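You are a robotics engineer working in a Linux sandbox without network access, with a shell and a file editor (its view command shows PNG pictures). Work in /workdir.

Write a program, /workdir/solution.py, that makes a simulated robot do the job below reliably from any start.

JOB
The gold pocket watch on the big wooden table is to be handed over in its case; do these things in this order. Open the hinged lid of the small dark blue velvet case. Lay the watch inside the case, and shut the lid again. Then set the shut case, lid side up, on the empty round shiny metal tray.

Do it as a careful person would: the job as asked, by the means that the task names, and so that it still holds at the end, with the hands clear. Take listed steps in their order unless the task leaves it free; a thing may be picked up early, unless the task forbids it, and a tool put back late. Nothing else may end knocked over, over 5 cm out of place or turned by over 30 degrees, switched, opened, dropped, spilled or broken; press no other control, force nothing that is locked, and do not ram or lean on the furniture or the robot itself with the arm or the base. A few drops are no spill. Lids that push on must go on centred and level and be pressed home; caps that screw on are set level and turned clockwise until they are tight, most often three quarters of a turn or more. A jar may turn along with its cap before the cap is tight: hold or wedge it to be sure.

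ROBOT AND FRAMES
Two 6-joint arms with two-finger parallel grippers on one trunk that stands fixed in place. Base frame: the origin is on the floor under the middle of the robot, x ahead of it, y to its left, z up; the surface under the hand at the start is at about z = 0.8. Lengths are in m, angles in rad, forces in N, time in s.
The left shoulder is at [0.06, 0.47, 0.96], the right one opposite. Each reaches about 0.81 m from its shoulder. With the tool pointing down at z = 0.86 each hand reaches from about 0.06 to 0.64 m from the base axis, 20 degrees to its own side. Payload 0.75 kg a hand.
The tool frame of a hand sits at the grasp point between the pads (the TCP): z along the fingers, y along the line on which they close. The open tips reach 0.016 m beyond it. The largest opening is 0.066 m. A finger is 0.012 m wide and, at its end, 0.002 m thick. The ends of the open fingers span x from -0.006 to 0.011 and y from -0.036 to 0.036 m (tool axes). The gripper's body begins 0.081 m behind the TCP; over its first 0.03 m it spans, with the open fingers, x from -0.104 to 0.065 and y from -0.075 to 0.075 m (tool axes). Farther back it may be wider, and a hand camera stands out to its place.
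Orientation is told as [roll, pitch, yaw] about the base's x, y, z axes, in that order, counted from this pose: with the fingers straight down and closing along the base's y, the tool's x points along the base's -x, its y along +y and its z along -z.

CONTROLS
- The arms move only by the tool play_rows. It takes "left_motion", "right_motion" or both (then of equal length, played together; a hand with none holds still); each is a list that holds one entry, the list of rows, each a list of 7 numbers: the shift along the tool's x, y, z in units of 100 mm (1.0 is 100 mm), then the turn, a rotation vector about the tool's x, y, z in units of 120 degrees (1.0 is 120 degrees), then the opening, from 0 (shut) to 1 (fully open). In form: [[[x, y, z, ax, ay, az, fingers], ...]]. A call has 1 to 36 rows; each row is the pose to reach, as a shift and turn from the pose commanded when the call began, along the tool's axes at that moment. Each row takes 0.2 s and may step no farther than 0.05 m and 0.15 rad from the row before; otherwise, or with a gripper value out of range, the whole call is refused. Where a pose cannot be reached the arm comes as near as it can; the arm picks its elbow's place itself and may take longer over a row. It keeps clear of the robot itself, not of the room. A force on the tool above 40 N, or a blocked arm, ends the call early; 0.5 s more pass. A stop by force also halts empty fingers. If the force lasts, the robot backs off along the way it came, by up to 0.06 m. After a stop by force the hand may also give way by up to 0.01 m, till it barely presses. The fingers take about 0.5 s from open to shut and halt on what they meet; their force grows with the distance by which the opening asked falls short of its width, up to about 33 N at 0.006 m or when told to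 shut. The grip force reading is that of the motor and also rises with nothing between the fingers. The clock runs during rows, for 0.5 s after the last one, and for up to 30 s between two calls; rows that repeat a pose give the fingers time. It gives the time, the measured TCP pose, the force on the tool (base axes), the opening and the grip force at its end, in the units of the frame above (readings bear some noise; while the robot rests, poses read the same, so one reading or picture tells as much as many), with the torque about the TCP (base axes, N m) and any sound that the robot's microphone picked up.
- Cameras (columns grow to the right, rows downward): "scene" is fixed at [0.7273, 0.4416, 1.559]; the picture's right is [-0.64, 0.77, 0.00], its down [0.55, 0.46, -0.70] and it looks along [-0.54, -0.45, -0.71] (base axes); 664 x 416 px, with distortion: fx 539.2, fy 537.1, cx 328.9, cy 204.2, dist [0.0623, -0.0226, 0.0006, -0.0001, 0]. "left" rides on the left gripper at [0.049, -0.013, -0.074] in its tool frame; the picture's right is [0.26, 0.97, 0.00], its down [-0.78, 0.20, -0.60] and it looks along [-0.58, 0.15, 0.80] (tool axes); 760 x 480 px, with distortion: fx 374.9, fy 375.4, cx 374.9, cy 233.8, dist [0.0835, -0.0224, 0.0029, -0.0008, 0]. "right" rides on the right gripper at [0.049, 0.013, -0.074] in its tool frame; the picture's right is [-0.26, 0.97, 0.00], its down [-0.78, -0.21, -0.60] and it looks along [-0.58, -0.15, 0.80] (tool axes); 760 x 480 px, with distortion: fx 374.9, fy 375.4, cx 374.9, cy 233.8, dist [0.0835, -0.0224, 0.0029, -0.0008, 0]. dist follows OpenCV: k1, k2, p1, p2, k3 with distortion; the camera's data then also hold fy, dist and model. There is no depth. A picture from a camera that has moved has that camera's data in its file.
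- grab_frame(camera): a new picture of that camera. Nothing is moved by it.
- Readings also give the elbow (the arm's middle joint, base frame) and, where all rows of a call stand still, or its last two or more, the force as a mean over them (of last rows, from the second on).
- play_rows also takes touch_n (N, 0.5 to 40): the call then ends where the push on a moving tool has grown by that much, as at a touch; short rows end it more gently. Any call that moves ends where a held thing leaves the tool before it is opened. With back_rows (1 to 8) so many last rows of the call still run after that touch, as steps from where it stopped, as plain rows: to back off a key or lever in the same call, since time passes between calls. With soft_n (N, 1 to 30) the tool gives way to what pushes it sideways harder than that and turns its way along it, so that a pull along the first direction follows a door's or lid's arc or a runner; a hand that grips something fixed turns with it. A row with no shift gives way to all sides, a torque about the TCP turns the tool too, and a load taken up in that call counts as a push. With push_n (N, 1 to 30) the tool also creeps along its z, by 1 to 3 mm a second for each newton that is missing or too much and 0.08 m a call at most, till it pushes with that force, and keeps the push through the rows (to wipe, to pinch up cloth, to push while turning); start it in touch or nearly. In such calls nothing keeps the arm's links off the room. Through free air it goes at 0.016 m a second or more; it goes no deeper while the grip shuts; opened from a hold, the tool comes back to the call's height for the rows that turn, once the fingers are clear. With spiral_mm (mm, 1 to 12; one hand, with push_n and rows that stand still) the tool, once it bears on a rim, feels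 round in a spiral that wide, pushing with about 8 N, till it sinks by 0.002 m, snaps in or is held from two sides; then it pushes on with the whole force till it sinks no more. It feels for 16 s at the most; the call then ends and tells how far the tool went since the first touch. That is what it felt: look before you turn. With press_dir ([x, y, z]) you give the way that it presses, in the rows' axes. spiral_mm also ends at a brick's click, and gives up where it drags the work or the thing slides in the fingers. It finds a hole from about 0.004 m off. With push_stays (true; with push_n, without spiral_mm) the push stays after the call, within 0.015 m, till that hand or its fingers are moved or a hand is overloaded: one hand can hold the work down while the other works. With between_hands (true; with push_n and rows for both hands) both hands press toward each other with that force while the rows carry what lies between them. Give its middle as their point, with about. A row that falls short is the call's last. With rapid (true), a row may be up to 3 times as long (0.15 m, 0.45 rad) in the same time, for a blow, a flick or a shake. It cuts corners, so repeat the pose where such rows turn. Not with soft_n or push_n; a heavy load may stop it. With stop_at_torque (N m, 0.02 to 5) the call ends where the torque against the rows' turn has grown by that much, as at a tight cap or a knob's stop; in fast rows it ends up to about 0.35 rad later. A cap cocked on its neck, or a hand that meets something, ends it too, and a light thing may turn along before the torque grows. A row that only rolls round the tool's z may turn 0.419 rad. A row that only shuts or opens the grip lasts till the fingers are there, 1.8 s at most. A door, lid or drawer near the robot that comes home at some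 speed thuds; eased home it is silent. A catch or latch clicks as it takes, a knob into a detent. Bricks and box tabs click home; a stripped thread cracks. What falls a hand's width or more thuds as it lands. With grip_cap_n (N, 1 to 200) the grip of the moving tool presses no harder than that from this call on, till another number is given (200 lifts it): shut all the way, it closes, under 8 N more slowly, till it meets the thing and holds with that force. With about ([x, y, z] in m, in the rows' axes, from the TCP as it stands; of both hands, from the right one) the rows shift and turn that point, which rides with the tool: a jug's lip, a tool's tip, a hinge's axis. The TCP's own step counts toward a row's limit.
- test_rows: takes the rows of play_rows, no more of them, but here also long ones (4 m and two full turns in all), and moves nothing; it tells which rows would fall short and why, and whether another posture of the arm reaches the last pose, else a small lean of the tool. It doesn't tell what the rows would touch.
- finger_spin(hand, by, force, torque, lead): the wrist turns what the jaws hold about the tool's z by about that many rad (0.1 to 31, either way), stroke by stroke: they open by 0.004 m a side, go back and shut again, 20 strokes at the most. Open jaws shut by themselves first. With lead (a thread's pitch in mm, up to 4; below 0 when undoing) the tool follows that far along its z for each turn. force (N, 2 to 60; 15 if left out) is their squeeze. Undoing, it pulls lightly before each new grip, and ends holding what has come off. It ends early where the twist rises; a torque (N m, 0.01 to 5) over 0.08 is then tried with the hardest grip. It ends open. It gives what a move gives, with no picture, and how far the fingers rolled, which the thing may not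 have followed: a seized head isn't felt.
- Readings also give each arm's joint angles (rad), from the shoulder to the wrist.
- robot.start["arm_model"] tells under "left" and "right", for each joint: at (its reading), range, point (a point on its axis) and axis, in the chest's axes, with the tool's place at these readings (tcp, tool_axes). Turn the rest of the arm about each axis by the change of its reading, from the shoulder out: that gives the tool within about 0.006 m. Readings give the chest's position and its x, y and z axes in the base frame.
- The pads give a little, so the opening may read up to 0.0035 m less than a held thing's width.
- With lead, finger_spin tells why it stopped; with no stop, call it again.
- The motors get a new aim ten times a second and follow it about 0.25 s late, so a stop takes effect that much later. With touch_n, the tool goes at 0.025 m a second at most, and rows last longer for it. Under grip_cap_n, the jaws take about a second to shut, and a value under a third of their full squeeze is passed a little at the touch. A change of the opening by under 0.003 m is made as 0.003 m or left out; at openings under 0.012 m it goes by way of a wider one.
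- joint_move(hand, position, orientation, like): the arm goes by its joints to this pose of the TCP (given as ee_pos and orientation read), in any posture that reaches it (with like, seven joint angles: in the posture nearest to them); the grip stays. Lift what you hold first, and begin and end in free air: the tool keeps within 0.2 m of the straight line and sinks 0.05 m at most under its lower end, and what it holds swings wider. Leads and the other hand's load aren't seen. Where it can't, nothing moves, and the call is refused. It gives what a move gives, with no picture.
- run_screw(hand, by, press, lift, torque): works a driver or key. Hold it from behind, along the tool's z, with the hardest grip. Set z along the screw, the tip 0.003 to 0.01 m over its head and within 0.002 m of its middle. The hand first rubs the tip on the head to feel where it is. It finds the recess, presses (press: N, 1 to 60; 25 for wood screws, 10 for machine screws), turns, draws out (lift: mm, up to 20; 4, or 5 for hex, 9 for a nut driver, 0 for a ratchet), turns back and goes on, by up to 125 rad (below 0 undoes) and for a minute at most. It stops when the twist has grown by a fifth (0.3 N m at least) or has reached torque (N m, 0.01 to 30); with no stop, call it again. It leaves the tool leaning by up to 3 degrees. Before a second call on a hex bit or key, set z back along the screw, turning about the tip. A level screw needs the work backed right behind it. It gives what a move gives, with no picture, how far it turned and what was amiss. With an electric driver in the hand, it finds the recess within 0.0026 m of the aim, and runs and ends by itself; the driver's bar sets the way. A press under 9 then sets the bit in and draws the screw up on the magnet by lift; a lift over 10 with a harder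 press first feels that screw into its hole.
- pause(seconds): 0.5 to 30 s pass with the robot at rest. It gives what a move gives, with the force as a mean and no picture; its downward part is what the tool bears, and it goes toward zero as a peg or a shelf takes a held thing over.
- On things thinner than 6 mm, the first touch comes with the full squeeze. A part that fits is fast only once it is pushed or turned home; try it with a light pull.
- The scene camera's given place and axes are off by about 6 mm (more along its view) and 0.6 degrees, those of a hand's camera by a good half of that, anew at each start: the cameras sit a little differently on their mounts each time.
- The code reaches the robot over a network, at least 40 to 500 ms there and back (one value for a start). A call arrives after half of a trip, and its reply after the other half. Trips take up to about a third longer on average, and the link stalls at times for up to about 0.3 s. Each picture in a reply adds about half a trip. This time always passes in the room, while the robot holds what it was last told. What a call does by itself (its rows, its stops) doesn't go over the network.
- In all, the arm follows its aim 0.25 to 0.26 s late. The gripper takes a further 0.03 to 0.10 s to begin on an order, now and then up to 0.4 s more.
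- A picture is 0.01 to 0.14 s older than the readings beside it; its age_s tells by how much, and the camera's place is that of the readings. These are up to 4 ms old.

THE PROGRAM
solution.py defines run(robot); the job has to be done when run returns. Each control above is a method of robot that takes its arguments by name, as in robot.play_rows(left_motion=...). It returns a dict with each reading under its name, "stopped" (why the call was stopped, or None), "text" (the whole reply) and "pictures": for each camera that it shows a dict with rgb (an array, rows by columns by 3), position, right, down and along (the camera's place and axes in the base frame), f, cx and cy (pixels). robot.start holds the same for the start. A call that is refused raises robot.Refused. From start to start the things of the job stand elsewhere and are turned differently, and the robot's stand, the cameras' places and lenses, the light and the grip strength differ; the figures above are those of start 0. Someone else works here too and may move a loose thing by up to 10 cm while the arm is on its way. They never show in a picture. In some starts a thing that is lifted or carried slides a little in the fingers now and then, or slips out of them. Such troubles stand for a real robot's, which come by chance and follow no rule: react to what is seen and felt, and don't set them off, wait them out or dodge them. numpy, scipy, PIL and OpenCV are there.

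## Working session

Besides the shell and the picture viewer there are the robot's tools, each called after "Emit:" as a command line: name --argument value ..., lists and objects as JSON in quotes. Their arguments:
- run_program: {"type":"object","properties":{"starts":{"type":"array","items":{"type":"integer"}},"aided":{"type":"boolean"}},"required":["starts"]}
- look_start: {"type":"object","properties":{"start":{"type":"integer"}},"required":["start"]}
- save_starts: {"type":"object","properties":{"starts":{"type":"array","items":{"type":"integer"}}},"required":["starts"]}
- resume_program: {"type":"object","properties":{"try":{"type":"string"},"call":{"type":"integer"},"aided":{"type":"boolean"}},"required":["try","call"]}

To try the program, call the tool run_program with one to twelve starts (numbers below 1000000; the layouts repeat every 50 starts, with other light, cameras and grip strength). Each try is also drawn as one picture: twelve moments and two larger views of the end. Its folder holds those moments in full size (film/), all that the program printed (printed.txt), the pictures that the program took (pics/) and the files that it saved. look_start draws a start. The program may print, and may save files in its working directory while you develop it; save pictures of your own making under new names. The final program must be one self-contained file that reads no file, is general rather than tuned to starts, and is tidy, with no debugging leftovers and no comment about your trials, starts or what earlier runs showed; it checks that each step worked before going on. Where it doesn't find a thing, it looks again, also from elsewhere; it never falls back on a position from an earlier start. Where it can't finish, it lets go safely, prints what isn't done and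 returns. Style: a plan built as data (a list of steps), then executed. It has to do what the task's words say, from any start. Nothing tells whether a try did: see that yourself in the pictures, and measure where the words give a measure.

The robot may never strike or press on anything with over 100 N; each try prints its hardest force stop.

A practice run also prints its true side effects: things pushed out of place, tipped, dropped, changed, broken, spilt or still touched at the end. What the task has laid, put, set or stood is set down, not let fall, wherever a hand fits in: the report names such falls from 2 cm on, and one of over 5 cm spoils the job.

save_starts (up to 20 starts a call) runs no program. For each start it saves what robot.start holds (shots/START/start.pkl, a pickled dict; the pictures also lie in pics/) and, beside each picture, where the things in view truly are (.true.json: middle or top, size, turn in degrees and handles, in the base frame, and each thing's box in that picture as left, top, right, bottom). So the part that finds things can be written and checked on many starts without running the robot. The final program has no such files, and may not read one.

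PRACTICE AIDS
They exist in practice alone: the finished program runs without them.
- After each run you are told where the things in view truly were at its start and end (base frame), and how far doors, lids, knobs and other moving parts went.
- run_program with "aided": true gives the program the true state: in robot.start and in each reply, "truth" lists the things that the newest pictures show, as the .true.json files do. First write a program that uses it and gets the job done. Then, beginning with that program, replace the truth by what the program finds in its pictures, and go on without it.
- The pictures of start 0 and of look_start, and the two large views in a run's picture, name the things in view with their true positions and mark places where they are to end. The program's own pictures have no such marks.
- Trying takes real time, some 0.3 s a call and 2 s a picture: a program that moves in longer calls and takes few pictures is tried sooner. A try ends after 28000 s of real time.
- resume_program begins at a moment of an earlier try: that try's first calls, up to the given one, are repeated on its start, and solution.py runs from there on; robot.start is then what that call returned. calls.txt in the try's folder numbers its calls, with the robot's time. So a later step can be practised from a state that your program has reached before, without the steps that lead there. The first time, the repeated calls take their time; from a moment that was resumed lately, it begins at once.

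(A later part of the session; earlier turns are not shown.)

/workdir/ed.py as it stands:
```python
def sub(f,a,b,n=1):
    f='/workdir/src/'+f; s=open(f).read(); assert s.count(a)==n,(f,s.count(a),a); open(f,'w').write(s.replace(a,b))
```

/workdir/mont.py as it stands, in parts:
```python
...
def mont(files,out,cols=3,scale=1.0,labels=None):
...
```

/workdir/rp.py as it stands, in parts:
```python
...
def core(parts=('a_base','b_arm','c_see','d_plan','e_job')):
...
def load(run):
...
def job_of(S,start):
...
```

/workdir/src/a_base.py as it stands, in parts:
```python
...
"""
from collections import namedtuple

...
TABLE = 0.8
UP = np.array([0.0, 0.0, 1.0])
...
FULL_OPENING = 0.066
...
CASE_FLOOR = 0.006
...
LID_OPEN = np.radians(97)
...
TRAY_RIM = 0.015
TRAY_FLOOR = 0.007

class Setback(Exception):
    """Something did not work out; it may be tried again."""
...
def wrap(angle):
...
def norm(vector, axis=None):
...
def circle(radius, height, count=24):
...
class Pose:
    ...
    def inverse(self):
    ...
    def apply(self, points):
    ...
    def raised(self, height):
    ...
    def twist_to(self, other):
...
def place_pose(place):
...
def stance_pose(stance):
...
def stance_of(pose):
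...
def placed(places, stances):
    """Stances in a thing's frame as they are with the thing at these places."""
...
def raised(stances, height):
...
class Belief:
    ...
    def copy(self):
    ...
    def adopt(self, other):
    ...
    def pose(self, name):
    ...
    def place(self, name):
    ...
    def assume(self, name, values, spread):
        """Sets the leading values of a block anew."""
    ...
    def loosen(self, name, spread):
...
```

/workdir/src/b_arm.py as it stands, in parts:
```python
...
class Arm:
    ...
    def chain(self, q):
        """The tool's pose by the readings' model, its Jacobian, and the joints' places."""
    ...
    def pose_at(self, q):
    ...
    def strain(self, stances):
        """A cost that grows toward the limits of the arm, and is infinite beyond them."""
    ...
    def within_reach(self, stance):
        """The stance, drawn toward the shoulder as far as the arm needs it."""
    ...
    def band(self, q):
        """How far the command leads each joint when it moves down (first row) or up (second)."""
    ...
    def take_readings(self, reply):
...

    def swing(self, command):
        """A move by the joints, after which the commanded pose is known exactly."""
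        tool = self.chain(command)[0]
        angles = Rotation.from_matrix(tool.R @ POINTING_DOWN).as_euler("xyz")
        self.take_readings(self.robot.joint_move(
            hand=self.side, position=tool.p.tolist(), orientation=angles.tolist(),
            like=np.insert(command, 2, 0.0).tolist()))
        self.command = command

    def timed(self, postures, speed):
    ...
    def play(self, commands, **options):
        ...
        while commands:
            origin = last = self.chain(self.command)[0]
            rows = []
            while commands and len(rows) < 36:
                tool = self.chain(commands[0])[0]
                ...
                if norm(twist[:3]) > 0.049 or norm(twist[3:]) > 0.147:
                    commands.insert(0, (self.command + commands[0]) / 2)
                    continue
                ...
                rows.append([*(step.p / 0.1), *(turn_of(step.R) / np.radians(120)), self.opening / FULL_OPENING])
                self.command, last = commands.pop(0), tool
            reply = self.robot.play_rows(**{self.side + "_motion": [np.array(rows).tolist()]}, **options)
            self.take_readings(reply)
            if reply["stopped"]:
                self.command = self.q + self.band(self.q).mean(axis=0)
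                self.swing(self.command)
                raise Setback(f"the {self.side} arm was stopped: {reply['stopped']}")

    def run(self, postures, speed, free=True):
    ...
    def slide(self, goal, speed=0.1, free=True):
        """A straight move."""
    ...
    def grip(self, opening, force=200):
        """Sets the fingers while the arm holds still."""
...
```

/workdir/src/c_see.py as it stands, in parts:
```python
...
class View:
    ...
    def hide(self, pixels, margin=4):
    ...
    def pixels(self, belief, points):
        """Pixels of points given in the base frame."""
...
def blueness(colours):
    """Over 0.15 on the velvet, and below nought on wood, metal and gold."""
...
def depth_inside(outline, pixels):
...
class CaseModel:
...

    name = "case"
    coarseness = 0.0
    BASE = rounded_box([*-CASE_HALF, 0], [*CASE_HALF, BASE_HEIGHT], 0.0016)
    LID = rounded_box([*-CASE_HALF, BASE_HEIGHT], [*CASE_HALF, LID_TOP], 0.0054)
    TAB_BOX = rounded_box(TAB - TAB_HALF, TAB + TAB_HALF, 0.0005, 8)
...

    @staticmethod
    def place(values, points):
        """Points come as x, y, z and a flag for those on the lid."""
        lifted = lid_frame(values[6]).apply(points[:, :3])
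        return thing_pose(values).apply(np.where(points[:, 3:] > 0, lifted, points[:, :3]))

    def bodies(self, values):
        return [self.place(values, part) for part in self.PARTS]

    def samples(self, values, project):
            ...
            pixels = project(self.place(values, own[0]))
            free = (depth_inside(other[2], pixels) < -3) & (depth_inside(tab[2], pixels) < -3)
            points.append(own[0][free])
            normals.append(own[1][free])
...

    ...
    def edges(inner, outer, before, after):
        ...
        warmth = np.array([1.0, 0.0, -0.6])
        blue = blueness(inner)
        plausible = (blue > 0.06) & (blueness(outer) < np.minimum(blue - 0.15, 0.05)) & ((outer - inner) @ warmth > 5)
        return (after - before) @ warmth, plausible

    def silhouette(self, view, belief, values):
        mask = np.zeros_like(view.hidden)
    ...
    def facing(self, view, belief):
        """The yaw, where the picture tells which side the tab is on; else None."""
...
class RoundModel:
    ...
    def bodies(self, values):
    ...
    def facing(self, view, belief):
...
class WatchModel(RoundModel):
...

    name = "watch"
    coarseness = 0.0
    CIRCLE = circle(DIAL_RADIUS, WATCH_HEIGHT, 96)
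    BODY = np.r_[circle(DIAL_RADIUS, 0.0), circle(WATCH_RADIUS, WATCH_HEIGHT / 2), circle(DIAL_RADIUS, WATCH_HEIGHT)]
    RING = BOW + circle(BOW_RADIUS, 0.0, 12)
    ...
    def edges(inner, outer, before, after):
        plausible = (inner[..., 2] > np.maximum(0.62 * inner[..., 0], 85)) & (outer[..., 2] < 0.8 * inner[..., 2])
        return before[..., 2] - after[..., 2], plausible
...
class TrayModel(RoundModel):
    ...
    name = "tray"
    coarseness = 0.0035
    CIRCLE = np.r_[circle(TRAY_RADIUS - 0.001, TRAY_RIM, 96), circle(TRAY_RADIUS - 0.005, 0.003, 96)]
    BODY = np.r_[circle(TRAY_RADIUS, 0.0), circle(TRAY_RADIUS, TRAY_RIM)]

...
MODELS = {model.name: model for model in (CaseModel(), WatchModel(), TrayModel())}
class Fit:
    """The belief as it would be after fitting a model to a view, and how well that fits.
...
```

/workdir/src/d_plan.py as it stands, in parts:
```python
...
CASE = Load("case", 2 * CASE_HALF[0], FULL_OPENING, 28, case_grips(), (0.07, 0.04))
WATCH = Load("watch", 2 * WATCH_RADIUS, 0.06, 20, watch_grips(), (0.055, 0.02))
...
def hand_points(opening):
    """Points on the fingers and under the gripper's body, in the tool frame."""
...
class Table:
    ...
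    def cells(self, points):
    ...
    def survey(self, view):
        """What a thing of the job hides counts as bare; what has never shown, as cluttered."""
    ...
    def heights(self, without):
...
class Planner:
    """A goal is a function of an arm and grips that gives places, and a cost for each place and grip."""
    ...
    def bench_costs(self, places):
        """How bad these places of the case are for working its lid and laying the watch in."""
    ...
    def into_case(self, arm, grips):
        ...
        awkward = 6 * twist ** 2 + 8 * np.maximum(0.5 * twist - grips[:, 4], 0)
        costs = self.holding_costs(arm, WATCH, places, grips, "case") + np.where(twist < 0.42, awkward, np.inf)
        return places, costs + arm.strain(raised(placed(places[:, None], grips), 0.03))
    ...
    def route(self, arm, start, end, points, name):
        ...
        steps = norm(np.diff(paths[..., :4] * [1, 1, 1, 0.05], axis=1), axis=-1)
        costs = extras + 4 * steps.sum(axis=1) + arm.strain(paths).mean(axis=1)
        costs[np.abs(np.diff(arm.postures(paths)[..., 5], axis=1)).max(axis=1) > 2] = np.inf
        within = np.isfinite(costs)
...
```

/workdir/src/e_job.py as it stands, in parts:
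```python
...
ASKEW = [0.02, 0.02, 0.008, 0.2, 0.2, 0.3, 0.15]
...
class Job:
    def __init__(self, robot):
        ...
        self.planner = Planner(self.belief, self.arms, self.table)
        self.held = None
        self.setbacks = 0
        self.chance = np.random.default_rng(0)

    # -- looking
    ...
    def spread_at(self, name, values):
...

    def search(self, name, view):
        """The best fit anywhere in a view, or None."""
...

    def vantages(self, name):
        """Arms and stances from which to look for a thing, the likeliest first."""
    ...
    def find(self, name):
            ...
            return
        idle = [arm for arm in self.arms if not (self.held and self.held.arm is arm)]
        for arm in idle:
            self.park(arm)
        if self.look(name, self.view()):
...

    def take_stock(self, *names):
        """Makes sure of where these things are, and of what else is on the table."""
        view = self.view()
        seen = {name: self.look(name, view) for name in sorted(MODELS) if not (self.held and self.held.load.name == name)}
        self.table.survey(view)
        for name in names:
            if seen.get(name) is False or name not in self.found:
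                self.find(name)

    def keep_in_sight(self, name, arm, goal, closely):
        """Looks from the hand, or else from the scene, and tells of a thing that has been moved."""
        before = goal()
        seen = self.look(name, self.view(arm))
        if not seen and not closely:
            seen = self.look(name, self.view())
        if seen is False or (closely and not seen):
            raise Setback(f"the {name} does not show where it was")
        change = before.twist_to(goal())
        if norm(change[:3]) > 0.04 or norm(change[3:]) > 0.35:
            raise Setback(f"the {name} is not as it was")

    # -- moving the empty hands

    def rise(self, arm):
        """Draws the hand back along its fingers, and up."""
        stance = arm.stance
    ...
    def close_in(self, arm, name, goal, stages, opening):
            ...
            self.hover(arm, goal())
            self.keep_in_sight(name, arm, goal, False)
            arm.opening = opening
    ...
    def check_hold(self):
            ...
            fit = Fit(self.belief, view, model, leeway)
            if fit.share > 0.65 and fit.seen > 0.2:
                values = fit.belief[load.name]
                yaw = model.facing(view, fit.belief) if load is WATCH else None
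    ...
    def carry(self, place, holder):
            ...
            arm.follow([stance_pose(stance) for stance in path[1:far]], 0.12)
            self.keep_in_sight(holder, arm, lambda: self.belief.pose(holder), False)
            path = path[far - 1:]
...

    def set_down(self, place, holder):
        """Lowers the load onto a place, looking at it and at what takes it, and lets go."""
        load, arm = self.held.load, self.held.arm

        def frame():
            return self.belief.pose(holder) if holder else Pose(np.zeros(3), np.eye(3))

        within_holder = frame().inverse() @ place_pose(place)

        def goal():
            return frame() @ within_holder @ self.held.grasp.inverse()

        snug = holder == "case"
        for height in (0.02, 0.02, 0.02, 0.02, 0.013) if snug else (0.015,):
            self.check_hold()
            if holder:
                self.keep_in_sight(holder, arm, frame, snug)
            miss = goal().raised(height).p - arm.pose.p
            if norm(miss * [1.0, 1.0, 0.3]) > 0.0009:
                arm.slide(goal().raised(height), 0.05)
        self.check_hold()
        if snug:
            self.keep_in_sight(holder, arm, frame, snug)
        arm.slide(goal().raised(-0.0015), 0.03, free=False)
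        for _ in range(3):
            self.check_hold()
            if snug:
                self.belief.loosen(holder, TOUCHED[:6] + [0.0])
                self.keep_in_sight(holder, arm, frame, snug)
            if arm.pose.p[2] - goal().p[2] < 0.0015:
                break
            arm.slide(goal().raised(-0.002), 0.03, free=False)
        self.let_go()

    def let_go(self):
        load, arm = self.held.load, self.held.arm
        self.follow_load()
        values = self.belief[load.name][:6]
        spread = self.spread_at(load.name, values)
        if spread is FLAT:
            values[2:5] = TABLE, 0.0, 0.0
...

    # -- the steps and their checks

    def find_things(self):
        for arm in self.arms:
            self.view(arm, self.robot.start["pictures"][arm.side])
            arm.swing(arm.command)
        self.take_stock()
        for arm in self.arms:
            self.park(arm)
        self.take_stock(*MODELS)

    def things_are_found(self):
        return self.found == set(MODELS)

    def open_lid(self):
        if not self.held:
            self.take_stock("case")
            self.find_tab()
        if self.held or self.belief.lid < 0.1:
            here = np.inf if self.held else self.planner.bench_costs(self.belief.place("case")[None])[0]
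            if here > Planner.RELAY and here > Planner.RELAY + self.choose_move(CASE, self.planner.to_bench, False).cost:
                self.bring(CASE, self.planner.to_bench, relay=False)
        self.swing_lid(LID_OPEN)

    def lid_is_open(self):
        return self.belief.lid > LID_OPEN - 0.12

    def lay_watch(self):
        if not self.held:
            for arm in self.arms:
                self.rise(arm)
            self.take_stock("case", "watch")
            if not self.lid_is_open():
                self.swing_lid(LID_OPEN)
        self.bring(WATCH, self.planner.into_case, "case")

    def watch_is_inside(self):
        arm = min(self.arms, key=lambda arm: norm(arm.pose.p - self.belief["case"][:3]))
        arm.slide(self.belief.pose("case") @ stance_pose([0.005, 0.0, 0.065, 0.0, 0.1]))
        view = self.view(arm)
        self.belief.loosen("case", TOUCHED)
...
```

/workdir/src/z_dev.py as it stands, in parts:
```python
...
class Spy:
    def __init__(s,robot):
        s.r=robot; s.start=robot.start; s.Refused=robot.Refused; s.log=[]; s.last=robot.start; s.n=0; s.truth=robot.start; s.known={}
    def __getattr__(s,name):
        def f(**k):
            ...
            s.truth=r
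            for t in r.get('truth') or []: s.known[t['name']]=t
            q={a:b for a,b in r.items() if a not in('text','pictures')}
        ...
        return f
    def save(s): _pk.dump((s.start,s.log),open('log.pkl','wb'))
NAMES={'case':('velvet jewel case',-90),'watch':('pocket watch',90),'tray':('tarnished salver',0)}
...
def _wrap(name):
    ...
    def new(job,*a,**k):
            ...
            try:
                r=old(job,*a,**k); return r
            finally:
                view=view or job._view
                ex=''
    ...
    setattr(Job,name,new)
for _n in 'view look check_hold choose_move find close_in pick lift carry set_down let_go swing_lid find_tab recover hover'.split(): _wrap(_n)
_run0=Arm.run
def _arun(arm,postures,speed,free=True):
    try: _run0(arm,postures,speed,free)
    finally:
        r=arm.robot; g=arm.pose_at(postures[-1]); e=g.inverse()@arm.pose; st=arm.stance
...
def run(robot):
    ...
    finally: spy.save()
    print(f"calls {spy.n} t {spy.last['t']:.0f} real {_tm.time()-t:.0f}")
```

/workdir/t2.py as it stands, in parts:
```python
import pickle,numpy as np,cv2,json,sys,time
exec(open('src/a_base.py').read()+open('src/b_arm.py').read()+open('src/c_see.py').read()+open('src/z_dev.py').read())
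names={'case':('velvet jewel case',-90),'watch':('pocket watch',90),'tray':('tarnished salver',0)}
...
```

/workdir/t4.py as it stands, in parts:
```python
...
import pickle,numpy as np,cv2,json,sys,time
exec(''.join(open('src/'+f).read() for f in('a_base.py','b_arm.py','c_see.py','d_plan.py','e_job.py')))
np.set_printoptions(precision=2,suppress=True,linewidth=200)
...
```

```bash
cd /workdir && python3 - <<'EOF'
from ed import sub
sub('a_base.py','TRAY_FLOOR = 0.007','TRAY_FLOOR = 0.004')
sub('c_see.py','''        blue = blueness(inner)
        plausible = (blue > 0.06) & (blueness(outer) < np.minimum(blue - 0.15, 0.05)) & ((outer - inner) @ warmth > 5)
        return (after - before) @ warmth, plausible
''','''        blue, beyond = blueness(inner), blueness(outer)
        distinct = (blue - beyond > 0.15) | (outer.min(axis=-1) > inner.max(axis=-1) + 60)
        plausible = (blue > 0.05) & (beyond < 0.06) & distinct & ((outer - inner) @ warmth > 5)
        return (after - before) @ warmth, plausible
''')
sub('c_see.py','np.maximum(0.62 * inner[..., 0], 85)','np.maximum(0.48 * inner[..., 0], 45)')
sub('b_arm.py','''        self.take_readings(self.robot.joint_move(
            hand=self.side, position=tool.p.tolist(), orientation=angles.tolist(),
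            like=np.insert(command, 2, 0.0).tolist()))
        self.command = command
''','''        self.order(self.robot.joint_move, hand=self.side, position=tool.p.tolist(),
                   orientation=angles.tolist(), like=np.insert(command, 2, 0.0).tolist())
        self.command = command
''')
sub('b_arm.py','''    def swing(self, command):
''','''    def order(self, control, **arguments):
        """Calls one of the robot's controls and tells why it was stopped, if it was."""
        try:
            reply = control(**arguments)
        except self.robot.Refused as refusal:
            raise Setback(f"the {self.side} arm refused: {refusal}") from None
        self.take_readings(reply)
        return reply["stopped"]

    def swing(self, command):
''')
sub('b_arm.py','''            origin = last = self.chain(self.command)[0]
            rows = []
''','''            command, rows = self.command, []
            origin = last = self.chain(command)[0]
''')
sub('b_arm.py','commands.insert(0, (self.command + commands[0]) / 2)','commands.insert(0, (command + commands[0]) / 2)')
sub('b_arm.py','''                self.command, last = commands.pop(0), tool
            reply = self.robot.play_rows(**{self.side + "_motion": [np.array(rows).tolist()]}, **options)
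            self.take_readings(reply)
            if reply["stopped"]:
                self.command = self.q + self.band(self.q).mean(axis=0)
                self.swing(self.command)
                raise Setback(f"the {self.side} arm was stopped: {reply['stopped']}")
''','''                command, last = commands.pop(0), tool
            stopped = self.order(self.robot.play_rows, **{self.side + "_motion": [np.array(rows).tolist()]}, **options)
            self.command = command
            if stopped:
                self.command = self.q + self.band(self.q).mean(axis=0)
                self.swing(self.command)
                raise Setback(f"the {self.side} arm was stopped: {stopped}")
''')
sub('d_plan.py','''        costs = extras + 4 * steps.sum(axis=1) + arm.strain(paths).mean(axis=1)
''','''        over_edge = np.maximum(self.table.edge + 0.05 - paths[..., 0], 0).mean(axis=1)
        costs = extras + 4 * steps.sum(axis=1) + arm.strain(paths).mean(axis=1) + 100 * over_edge
''')
sub('d_plan.py','''np.where(twist < 0.42, awkward, np.inf)''','''np.where((twist < 0.42) & (grips[:, 4] > 0.03), awkward, np.inf)''')

s=open('src/e_job.py').read()
a=s.index('    def search(self'); b=s.index('    def vantages(')
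s=s[:a]+'''    def search(self, name, view, doubt):
        """The best fit anywhere in a view, or None. Doubt raises the share of the outline to be found."""
        model, fits = MODELS[name], []
        guesses = model.guesses(view, self.belief)
        for spread in (None, ASKEW):
            for values in guesses:
                belief = self.belief.copy()
                belief.assume(name, values, spread or self.spread_at(name, values))
                fit = Fit(belief, view, model, 0.018)
                if fit.share > model.least_share + doubt and fit.seen > 0.4 and fit.strain < 6:
                    fits.append(fit)
            if fits:
                return max(fits, key=lambda fit: fit.share) if name == "case" else fits[0]
        return None

    def look(self, name, view):
        """Updates the belief of a thing. True if it is seen, False if it is gone, None if it is out of view."""
        model, missed = MODELS[name], None
        if self.held:
            self.follow_load()
            for body in MODELS[self.held.load.name].bodies(self.belief[self.held.load.name]):
                view.hide(view.pixels(self.belief, body), 6)
        prior = self.belief.copy()
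        for spread, leeway in ((UNTOUCHED, 0.01), (TOUCHED, 0.016)) if name in self.found else ():
            prior.loosen(name, spread)
            fit = Fit(prior, view, model, leeway)
            missed = False if fit.seen > 0.3 else None
            if fit.seen > 0.2 and fit.share > model.least_share - 0.08 and fit.strain < 4.5:
                break
        else:
            anew = self.search(name, view, 0.1 if name in self.found and missed is None else 0.0)
            if anew is None:
                return missed
            start = anew.belief.copy()
            if name == "case" and abs(wrap(start[name][5] - prior[name][5])) > np.pi / 2 and abs(start.lid) < 0.1:
                start.mean[start.index[name][5]] += np.pi
            start.mean[start.index[name][5]] = prior[name][5] + wrap(start[name][5] - prior[name][5])
            fit = Fit(prior, view, model, 0.003, start) if name in self.found else None
            if not (fit and fit.share > 0.9 * anew.share and fit.strain < 5):
                fit = anew
                self.faced.discard(name)
        self.belief.adopt(fit.belief)
        self.found.add(name)
        yaw = model.facing(view, self.belief)
        if yaw is not None:
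            self.belief.mean[self.belief.index[name][5]] = yaw
            self.faced.add(name)
        return True

'''+s[b:]

a=s.index('    def take_stock('); b=s.index('    # -- moving the empty hands')
s=s[:a]+'''    def take_stock(self, *names):
        """Makes sure of where these things are, and of what else is on the table."""
        for arm in self.idle_arms():
            self.rise(arm)
        view = self.view()
        seen = {name: self.look(name, view) for name in MODELS if name != "watch" or not self.packed}
        self.table.survey(view)
        for name in names:
            if seen[name] is False or name not in self.found:
                self.find(name)

    def keep_in_sight(self, name, view, goal, closely):
        """Looks from the hand, or else from the scene, and tells of a thing that has been moved."""
        before = goal()
        seen = self.look(name, view)
        if not seen and not closely:
            seen = self.look(name, self.view())
        if seen is False or (closely and not seen):
            self.found.discard(name)
            raise Setback(f"the {name} does not show where it was")
        change = before.twist_to(goal())
        if norm(change[:3]) > 0.04 or norm(change[3:]) > 0.35:
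            raise Setback(f"the {name} is not as it was")

'''+s[b:]
s=s.replace('''        idle = [arm for arm in self.arms if not (self.held and self.held.arm is arm)]
        for arm in idle:
''','''        for arm in self.idle_arms():
''')
s=s.replace('''    def rise(self, arm):
''','''    def idle_arms(self):
        return [arm for arm in self.arms if not (self.held and self.held.arm is arm)]

    def rise(self, arm):
''')
s=s.replace('self.keep_in_sight(name, arm, goal,','self.keep_in_sight(name, self.view(arm), goal,')
s=s.replace('self.keep_in_sight(holder, arm, lambda','self.keep_in_sight(holder, self.view(arm), lambda')
s=s.replace('if fit.share > 0.65 and fit.seen > 0.2:\n                values','if fit.share > (0.5 if fit.strain < 1.5 else 0.65) and fit.seen > 0.15:\n                values')
s=s.replace('''        self.held = None
        self.setbacks = 0
''','''        self.held = None
        self.packed = self.clear = False
        self.setbacks = 0
''')
a=s.index('    def set_down('); b=s.index('    def let_go(')
s=s[:a]+'''    def set_down(self, place, holder):
        """Lowers the load onto a place, looking at it and at what takes it, and lets go."""
        arm, snug = self.held.arm, holder == "case"

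        def frame():
            return self.belief.pose(holder) if holder else Pose(np.zeros(3), np.eye(3))

        within_holder = frame().inverse() @ place_pose(place)

        def observe():
            """The tool's pose that would have the load at its place."""
            view = self.check_hold()
            if holder:
                self.keep_in_sight(holder, view, frame, snug)
            return frame() @ within_holder @ self.held.grasp.inverse()

        goal = observe()
        for height, tries in ((0.02, 3), (0.013, 2)) if snug else ((0.012, 1),):
            for _ in range(tries):
                if snug and stance_of(goal)[4] < 0.0:
                    raise Setback("the watch has tipped in the fingers")
                arm.slide(goal.raised(height), 0.05)
                goal = observe()
                if norm((goal.raised(height).p - arm.pose.p) * [1.0, 1.0, 0.3]) < 0.001:
                    break
        # A load that touches swings level between the pads, so the hand keeps its attitude.
        attitude = goal.R
        for depth in (0.001, 0.002, 0.003):
            arm.slide(Pose(goal.apply(self.held.grasp.p) - attitude @ self.held.grasp.p - depth * UP, attitude), 0.03, False)
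            if snug:
                self.belief.loosen(holder, TOUCHED[:6] + [0.0])
            goal = observe()
            if (arm.pose.apply(self.held.grasp.p) - goal.apply(self.held.grasp.p))[2] < 0.0012:
                break
        self.let_go()

    def put_aside(self):
        """Sets the load down on whatever is right under it."""
        self.follow_load()
        arm, name = self.held.arm, self.held.load.name
        points = np.concatenate(MODELS[name].bodies(self.belief[name]))
        gap = (points[:, 2] - TABLE - self.table.heights([name])[self.table.cells(points)]).min()
        arm.slide(arm.pose.raised(-max(gap, 0.0)), 0.03, free=False)
        self.let_go()

'''+s[b:]
s=s.replace('''        self.held = None
        arm.grip(min(load.width''','''        self.held = None
        self.found.add(load.name)
        arm.grip(min(load.width''')
a=s.index('    # -- the steps and their checks')
s=s[:a]+'''    # -- the steps

    def find_things(self):
        for arm in self.arms:
            self.view(arm, self.robot.start["pictures"][arm.side])
            arm.swing(arm.command)
        self.take_stock()
        for arm in self.arms:
            self.park(arm)
        self.take_stock(*MODELS)
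        self.surveyed = True

    def open_lid(self):
        if not self.held:
            self.take_stock("case")
            self.find_tab()
        if self.held or self.belief.lid < 0.1:
            here = np.inf if self.held else self.planner.bench_costs(self.belief.place("case")[None])[0]
            if here > Planner.RELAY and here > Planner.RELAY + self.choose_move(CASE, self.planner.to_bench, False).cost:
                self.bring(CASE, self.planner.to_bench, relay=False)
        self.swing_lid(LID_OPEN)

    def lay_watch(self):
        if not self.held:
            self.take_stock("case", "watch")
        elif "case" not in self.found:
            self.find("case")
        if not self.lid_is_open():
            return
        if self.held or not self.watch_lies_inside():
            self.bring(WATCH, self.planner.into_case, "case")
        self.look_into_case()

    def look_into_case(self):
        stance = placed(self.belief.place("case"), np.array([0.005, 0.0, 0.065, 0.0, 0.1]))
        arm = min(self.arms, key=lambda arm: arm.strain(arm.within_reach(stance)) + 20 * norm(arm.stance[:3] - stance[:3]))
        if norm(arm.stance[:3] - stance[:3]) > 0.04:
            self.hover(arm, stance_pose(stance))
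        arm.slide(stance_pose(arm.within_reach(stance)))
        view = self.view(arm)
        self.belief.loosen("case", TOUCHED)
        self.belief.loosen("watch", IN_HAND)
        if not (self.look("case", view) and self.look("watch", view) and self.watch_lies_inside()):
            raise Setback("the watch does not lie in the case")
        self.packed = True
        self.found.discard("watch")

    def shut_lid(self):
        if self.setbacks:
            self.take_stock("case")
        self.swing_lid(-0.03)

    def deliver_case(self):
        if not self.held:
            self.take_stock("case", "tray")
            self.find_tab()
        elif "tray" not in self.found:
            self.find("tray")
        if self.lid_is_shut():
            self.bring(CASE, self.planner.to_tray, "tray")

    def withdraw(self):
        for arm in self.arms:
            self.park(arm)
        self.take_stock()
        self.clear = self.lid_is_shut() and self.case_is_on_tray()

    # -- their checks

    def things_are_found(self):
        return self.surveyed

    def lid_is_open(self):
        return self.packed or self.belief.lid > LID_OPEN - 0.12

    def watch_lies_inside(self):
        watch = self.belief.pose("case").inverse() @ self.belief.pose("watch")
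        return np.all(np.abs(watch.p - CASE_FLOOR * UP) < [0.005, 0.02, 0.003]) and watch.tilt < 0.12

    def watch_is_packed(self):
        return self.packed

    def lid_is_shut(self):
        return self.packed and self.belief.lid < 0.035

    def case_is_on_tray(self):
        case = self.belief.pose("tray").inverse() @ self.belief.pose("case")
        return not self.held and norm(case.p[:2]) < 0.032 and case.tilt < 0.12

    def hands_are_clear(self):
        return self.clear

    # -- setbacks

    def recover(self, give_up=False):
        """Notes a load that is lost, puts down one that gives trouble, and draws the empty hands away."""
        self.setbacks += 1
        if self.held and abs(self.held.arm.width - self.held.width) > 0.004:
            self.follow_load()
            self.found.discard(self.held.load.name)
            self.held = None
        if self.held and (give_up or self.setbacks % 3 == 0):
            self.put_aside()
        for arm in self.idle_arms():
            if arm.opening < arm.width - 0.002 or arm.opening == 0:
                arm.grip(min(arm.width + 0.012, FULL_OPENING))
            if give_up:
                self.park(arm)
            else:
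                self.rise(arm)


Step = namedtuple("Step", "name act check")

PLAN = [
    Step("find the case, the watch and the tray", Job.find_things, Job.things_are_found),
    Step("open the lid", Job.open_lid, Job.lid_is_open),
    Step("lay the watch in the case", Job.lay_watch, Job.watch_is_packed),
    Step("shut the lid", Job.shut_lid, Job.lid_is_shut),
    Step("set the case on the tray", Job.deliver_case, Job.case_is_on_tray),
    Step("take the hands away", Job.withdraw, Job.hands_are_clear),
]
MOST_TRIES = 8


def attempt(label, action, *arguments):
    try:
        action(*arguments)
    except Setback as setback:
        print(f"{label}: {setback}")
        return False
    return True


def run(robot):
    """Always takes the first step whose result is not there, so what comes undone is done again."""
    job, tries = Job(robot), Counter()
    while True:
        undone = [step for step in PLAN if not step.check(job)]
        if not undone:
            print("Done: the watch is in its shut case on the tray.")
            return
        step = undone[0]
        if tries[step] == MOST_TRIES:
            attempt("letting go", job.recover, True)
            print("Not done:", "; ".join(step.name for step in undone))
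            return
        job.setbacks = tries[step]
        tries[step] += 1
        if not attempt(step.name, step.act, job):
            attempt("recovering", job.recover)
'''
s=s.replace('self.packed = self.clear = False','self.surveyed = self.packed = self.clear = False')
open('src/e_job.py','w').write(s)
sub('a_base.py','from collections import namedtuple','from collections import Counter, namedtuple')
sub('c_see.py','''    name = "case"
    coarseness = 0.0
''','''    name = "case"
    coarseness = 0.0
    least_share = 0.7
''')
sub('c_see.py','''    name = "watch"
    coarseness = 0.0
''','''    name = "watch"
    coarseness = 0.0
    least_share = 0.75
''')
sub('c_see.py','''    coarseness = 0.0035
''','''    coarseness = 0.0035
    least_share = 0.62
''')
# dev tail: belief log + clearance
sub('z_dev.py',"""            try:
                r=old(job,*a,**k); return r
""","""            job.robot.priors.append((job.robot.n,name,nm,job.belief.mean.copy(),job.belief.cov.copy(),set(job.found),job.held and (job.held.load.name,job.held.arm.side,job.held.grasp.p,job.held.grasp.R,job.held.width),[x.mount and (x.mount.p,x.mount.R) for x in job.arms]))
            try:
                r=old(job,*a,**k); return r
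""")
sub('z_dev.py',"s.known={}","s.known={t['name']+str(i):t for i,t in enumerate(s.start.get('truth') or [])}; s.priors=[]; s.near=(1,'')")
sub('z_dev.py',"for t in r.get('truth') or []: s.known[t['name']]=t","for t in r.get('truth') or []: s.known[t['name']+str(np.round(t.get('centre',[0]),2))]=t")
sub('z_dev.py',"def save(s): _pk.dump((s.start,s.log),open('log.pkl','wb'))","def save(s): _pk.dump((s.start,s.log),open('log.pkl','wb')); _pk.dump(s.priors,open('priors.pkl','wb'))")
sub('z_dev.py',"""    try: _run0(arm,postures,speed,free)
""","""    P=np.concatenate([arm.pose_at(q).apply(hand_points(arm.width)) for q in postures]); near=(1,'')
    for t in arm.robot.known.values():
        if 'foot_top_z' in t and t['name'] not in [x[0] for x in NAMES.values()] and t['size'][0]<1.3*t['size'][1]:
            d=np.hypot(np.maximum(norm(P[:,:2]-t['centre'][:2],axis=1)-t['size'][0]/2,0),np.maximum(P[:,2]-t['foot_top_z'][1],0)).min()
            near=min(near,(round(float(d),3),t['name']))
    if near[0]<0.015: say('  !! near',arm.robot.n+1,near)
    arm.robot.near=min(arm.robot.near,near)
    try: _run0(arm,postures,speed,free)
""")
sub('z_dev.py',"real {_tm.time()-t:.0f}","real {_tm.time()-t:.0f} near {spy.near}")
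sub('z_dev.py',"recover hover'","recover hover put_aside look_into_case'")
EOF
sed -i "s/+open('src\/z_dev.py').read())/)/" t2.py; ./build.sh d_plan.py e_job.py z_dev.py; python3 t2.py scene | cut -c1-110
```

```text
0 case 1.00/0.89/1.00 s1.0 e 11 y1   watch 0.88 s1.0 e 11 y-1           tray 0.88 s0.9 e  9               
1 case 1.00/0.69/1.00 s1.0 e  5      watch 0.88 s1.0 e  7 y3            tray 1.00 s1.0 e  6               
2 case 0.97/0.71/0.56 s1.0 e  2 y1   watch 0.88 s1.0 e  5 y-4           tray 0.83 s1.0 e  6               
3 case 1.00/1.00/0.91 s1.0 e 12      watch 0.92 s1.0 e 26 y-3           tray 0.98 s1.0 e 22               
4 case 1.00/0.73/1.00 s1.0 e 19 y-0  watch 0.88 s1.0 e 20 y-0           tray 0.89 s1.0 e 19               
5 case 1.00/0.77/0.80 s1.0 e  9 y1   watch 0.92/0.73 s1.0 e  7 y-1      tray 1.00 s1.0 e  5               
6 case 1.00/0.72/1.00 s1.0 e  4 y0   watch 0.88 s1.0 e  3 y0            tray 1.00 s1.0 e  0               
7 case 1.00/1.00/1.00 s0.7 e  4 y-1  watch 0.92 s1.0 e  6 y-1           tray 1.00 s1.0 e  9               
8 case 0.95/0.95/0.95 s1.0 e 12      watch 0.83 s1.0 e 11 y0            tray 1.00 s1.0 e 13               
9 case 1.00/1.00/1.00 s1.0 e  7 y-0  watch 0.92 s1.0 e 12 y-3           tray 0.94 s1.0 e 11               
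10 case 1.00/1.00/0.60 s1.0 e  5 y-0  watch 0.83 s1.0 e  8 y2            tray 1.00 s1.0 e  9               
11 case 1.00/0.62/0.32 s1.0 e  5 y0   watch 0.92 s1.0 e  9 y1            tray 1.00 s1.0 e 10               
12 case 0.63/1.00/1.00 s1.0 e 11 y0   watch 0.92/0.70 s1.0 e 10 y-2      tray 1.00 s0.9 e  8               
13 case 1.00/0.91/1.00 s1.0 e 23 y-179 watch 0.92 s1.0 e 16 y1            tray 1.00 s1.0 e 15               
14 case 1.00/0.33/0.97 s1.0 e  3 y-0  watch 1.00 s1.0 e  3 y0            tray 1.00 s1.0 e  3               
15 case 0.91/1.00/0.51 s1.0 e  4 y-1  watch 0.92 s1.0 e  9 y0            tray 1.00 s1.0 e  1               
16 case 0.92/1.00/0.92 s1.0 e  3      watch 0.92 s1.0 e  5 y1            tray 0.93 s1.0 e  4               
17 case 1.00/1.00/0.53 s1.0 e  9 y0   watch 0.96 s1.0 e 16 y-2           tray 1.00 s1.0 e 11               
18 case 1.00/0.96/0.75 s1.0 e 14      watch 0.67 s1.0 e 22 y-2           tray 1.00 s1.0 e 16               
19 case 1.00/0.70/1.00 s1.0 e 16 y0   watch 0.71 s1.0 e 17 y1            tray 1.00 s1.0 e 13               
20 case 1.00/0.96/1.00 s1.0 e  8      watch 0.88 s1.0 e  3 y-1           tray 0.93 s0.8 e  1               
21 case 0.82/0.73/0.82 s1.0 e  6 y-0  watch 0.88 s1.0 e 11 y1            tray 1.00 s1.0 e 13               
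22 case 1.00/0.85/1.00 s0.6 e  3 y0   watch 1.00 s1.0 e  4 y0            tray 0.99 s0.9 e  3               
23 case 1.00/1.00/0.55 s1.0 e 11 y0   watch 0.96 s1.0 e  9 y-4           tray 1.00 s1.0 e  7               
24 case 1.00/1.00/1.00 s1.0 e 15 y-0  watch 0.83 s1.0 e 20 y-1           tray 0.97 s1.0 e 18               
25 case 1.00/1.00/1.00 s1.0 e  8      watch 0.83 s1.0 e  4 y-0           tray 0.99 s1.0 e  7               
26 case 1.00/1.00/1.00 s1.0 e 13      watch 1.00 s1.0 e 14 y-1           tray 0.91 s1.0 e 10               
27 case 0.00/1.00/1.00 s1.0 e 20 y-0  watch 1.00 s1.0 e 17 y-1           tray 1.00 s1.0 e 15               
28 case 0.95/0.95/0.64 s1.0 e 12 y1   watch 0.88 s1.0 e 12 y2            tray 1.00 s1.0 e  9               
29 case 1.00/1.00/1.00 s1.0 e  2      watch 0.88 s1.0 e  3 y-2           tray 0.77 s1.0 e  1               
30 case 1.00/1.00/1.00 s1.0 e  8 y0   watch 0.92 s1.0 e 14 y-0           tray 1.00 s1.0 e 10               
31 case 1.00/1.00/1.00 s1.0 e  2      watch 0.88 s1.0 e  9 y-2           tray 0.72/0.20 s1.0 e 14          
32 case 0.73/1.00/1.00 s1.0 e 16 y-1  watch 1.00 s1.0 e 19 y-1           tray 1.00 s1.0 e 23               
33 case 1.00/1.00/1.00 s1.0 e 23 y-1  watch 0.83 s1.0 e 22 y3            tray 0.97 s1.0 e 20               
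34 case 1.00/1.00/1.00 s1.0 e  5      watch 1.00 s1.0 e  5 y0            tray 0.94 s1.0 e  5               
35 case 1.00/1.00/1.00 s1.0 e  8      watch 0.88 s1.0 e 11 y2            tray 0.66 s1.0 e 15               
36 case 1.00/1.00/1.00 s1.0 e  1      watch 0.88 s1.0 e  2 y-2           tray 1.00 s1.0 e  2               
37 case 1.00/1.00/1.00 s1.0 e  7 y-0  watch 0.83 s1.0 e 10 y2            tray 0.98 s1.0 e 10               
38 case 1.00/1.00/1.00 s1.0 e  9 y1   watch 0.92 s1.0 e  8 y2            tray 0.96 s1.0 e  7               
39 case 1.00/1.00/0.27 s1.0 e  3 y-0  watch 0.79 s1.0 e  1 y-3           tray 1.00 s1.0 e  3               
```

```bash
cd /workdir && python3 - <<'EOF'
from ed import sub
sub('c_see.py','''    coarseness = 0.0
    least_share = 0.7
''','''    coarseness = 0.0
''')
sub('c_see.py','''    coarseness = 0.0
    least_share = 0.75
''','''    coarseness = 0.0
''')
sub('c_see.py','''    least_share = 0.62
''','')
sub('c_see.py','''    def silhouette(self''','''    @staticmethod
    def needed_share(view, belief):
        return 0.7

    def silhouette(self''')
sub('c_see.py','''    @staticmethod
    def guesses(view, belief):
        cell = 0.0015''','''    def needed_share(self, view, belief):
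        """Less of the rim is asked for where the hands and the bow show."""
        return 0.85 if self.facing(view, belief) is None else 0.6

    @staticmethod
    def guesses(view, belief):
        cell = 0.0015''')
sub('c_see.py','''    @staticmethod
    def guesses(view, belief):
        """Circles of''','''    @staticmethod
    def needed_share(view, belief):
        return 0.62

    @staticmethod
    def guesses(view, belief):
        """Circles of''')
sub('e_job.py','if fit.share > model.least_share + doubt and fit.seen > 0.4 and fit.strain < 6:','if fit.seen > 0.4 and fit.strain < 6 and fit.share > model.needed_share(view, fit.belief) + doubt:')
sub('e_job.py','fit.share > model.least_share - 0.08 and','fit.share > 0.6 and')
EOF
cat > c3.py <<'EOF'
from rp import *
import json,mont
S=core(); ims=[]
for s,n in ((13,'case'),(18,'watch'),(19,'watch'),(21,'case')):
    st=pickle.load(open(f'shots/{s}/start.pkl','rb')); job=job_of(S,st); v=job.view(None,st['pictures']['scene'])
    f=job.search(n,v,0); print(s,f.share,np.degrees(f.belief[n][5:]))
    c=f.pixels.mean(0).astype(int); im=cv2.resize(st['pictures']['scene']['rgb'][c[1]-40:c[1]+40,c[0]-40:c[0]+40,::-1],None,fx=6,fy=6,interpolation=cv2.INTER_CUBIC)
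    for p,g in zip(f.pixels,f.good): cv2.circle(im,tuple(np.int32((p-c+40.5)*6)),2,(0,255,0) if g else (0,0,255),-1)
    ims.append(im)
mont.mont(ims,'v/a.png',4)
EOF
python3 c3.py; ./build.sh d_plan.py e_job.py z_dev.py
```

```text
13 1.0 [218.63884491  97.        ]
18 0.6666666666666666 [-0.60909837]
19 0.7083333333333334 [-0.54394744]
21 0.8235294117647058 [162.84288568   0.        ]
```

View /workdir/v/a.png

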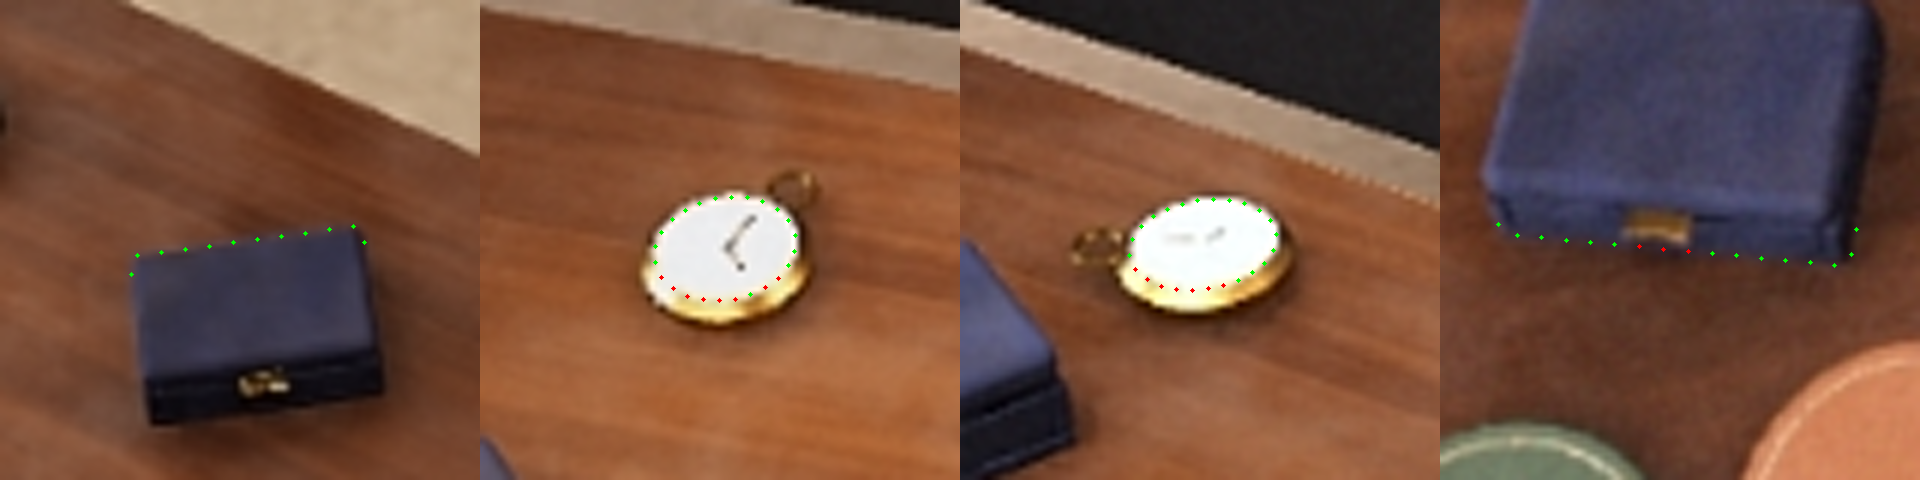

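```bash
cd /workdir && python3 - <<'EOF'
from ed import sub
sub('c_see.py','''            free = (depth_inside(other[2], pixels) < -3) & (depth_inside(tab[2], pixels) < -3)
''','''            free = np.max([depth_inside(other[2], pixels), depth_inside(other[2], pixels + 4 * own[1]),
                           depth_inside(tab[2], pixels) + 3], axis=0) < 0
''')
EOF
./build.sh d_plan.py e_job.py z_dev.py; python3 t2.py scene | cut -c1-40 | paste - - 
```

```text
0 case 0.97/0.91/0.97 s1.0 e 10 y1   wat	1 case 1.00/0.68/1.00 s1.0 e  5      wat
2 case 0.98/0.51/0.41 s1.0 e  2 y1   wat	3 case 0.94/0.94/0.94 s1.0 e 11      wat
4 case 1.00/0.41/1.00 s1.0 e 19 y0   wat	5 case 1.00/0.41/0.51 s1.0 e  8 y1   wat
6 case 1.00/0.50/1.00 s1.0 e  4 y0   wat	7 case 0.62/1.00/0.69 s0.6 e  5 y-1  wat
8 case 0.93/0.90/0.93 s1.0 e 12      wat	9 case 0.98/1.00/0.98 s1.0 e  8 y0   wat
10 case 1.00/1.00/0.49 s1.0 e  4 y-0  wa	11 case 1.00/0.31/0.39 s1.0 e  5 y-0  wa
12 case 0.61/1.00/1.00 s1.0 e 11 y0   wa	13 case 0.66/0.97/0.64 s1.0 e 19 y0   wa
14 case 1.00/0.44/1.00 s1.0 e  5 y1   wa	15 case 0.93/1.00/0.49 s1.0 e  3 y-1  wa
16 case 0.94/1.00/0.94 s1.0 e  3      wa	17 case 0.98/0.98/0.37 s1.0 e  9 y0   wa
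18 case 0.93/0.93/0.93 s1.0 e 12      wa	19 case 1.00/0.77/1.00 s1.0 e 17 y0   wa
20 case 1.00/1.00/0.98 s1.0 e  9      wa	21 case 0.94/0.74/0.94 s1.0 e  4 y-0  wa
22 case 1.00/0.83/1.00 s0.6 e  3 y-0  wa	23 case 1.00/1.00/0.38 s1.0 e 13 y-0  wa
24 case 1.00/1.00/1.00 s1.0 e 15 y-0  wa	25 case 1.00/1.00/1.00 s1.0 e  8      wa
26 case 1.00/1.00/1.00 s1.0 e 12      wa	27 case 0.96/1.00/1.00 s1.0 e 17 y-1  wa
28 case 0.94/0.94/0.44 s1.0 e 11 y1   wa	29 case 1.00/1.00/1.00 s1.0 e  1      wa
30 case 1.00/1.00/1.00 s1.0 e  7 y0   wa	31 case 0.98/0.98/0.98 s1.0 e  2      wa
32 case 0.33/1.00/1.00 s1.0 e 15 y-1  wa	33 case 1.00/1.00/1.00 s1.0 e 22 y-1  wa
34 case 1.00/1.00/1.00 s1.0 e  6      wa	35 case 1.00/1.00/1.00 s1.0 e  8      wa
36 case 0.93/0.95/0.95 s1.0 e  2      wa	37 case 1.00/1.00/1.00 s1.0 e  7 y-0  wa
38 case 1.00/1.00/1.00 s1.0 e  9 y1   wa	39 case 1.00/1.00/0.31 s1.0 e  2 y-0  wa
```

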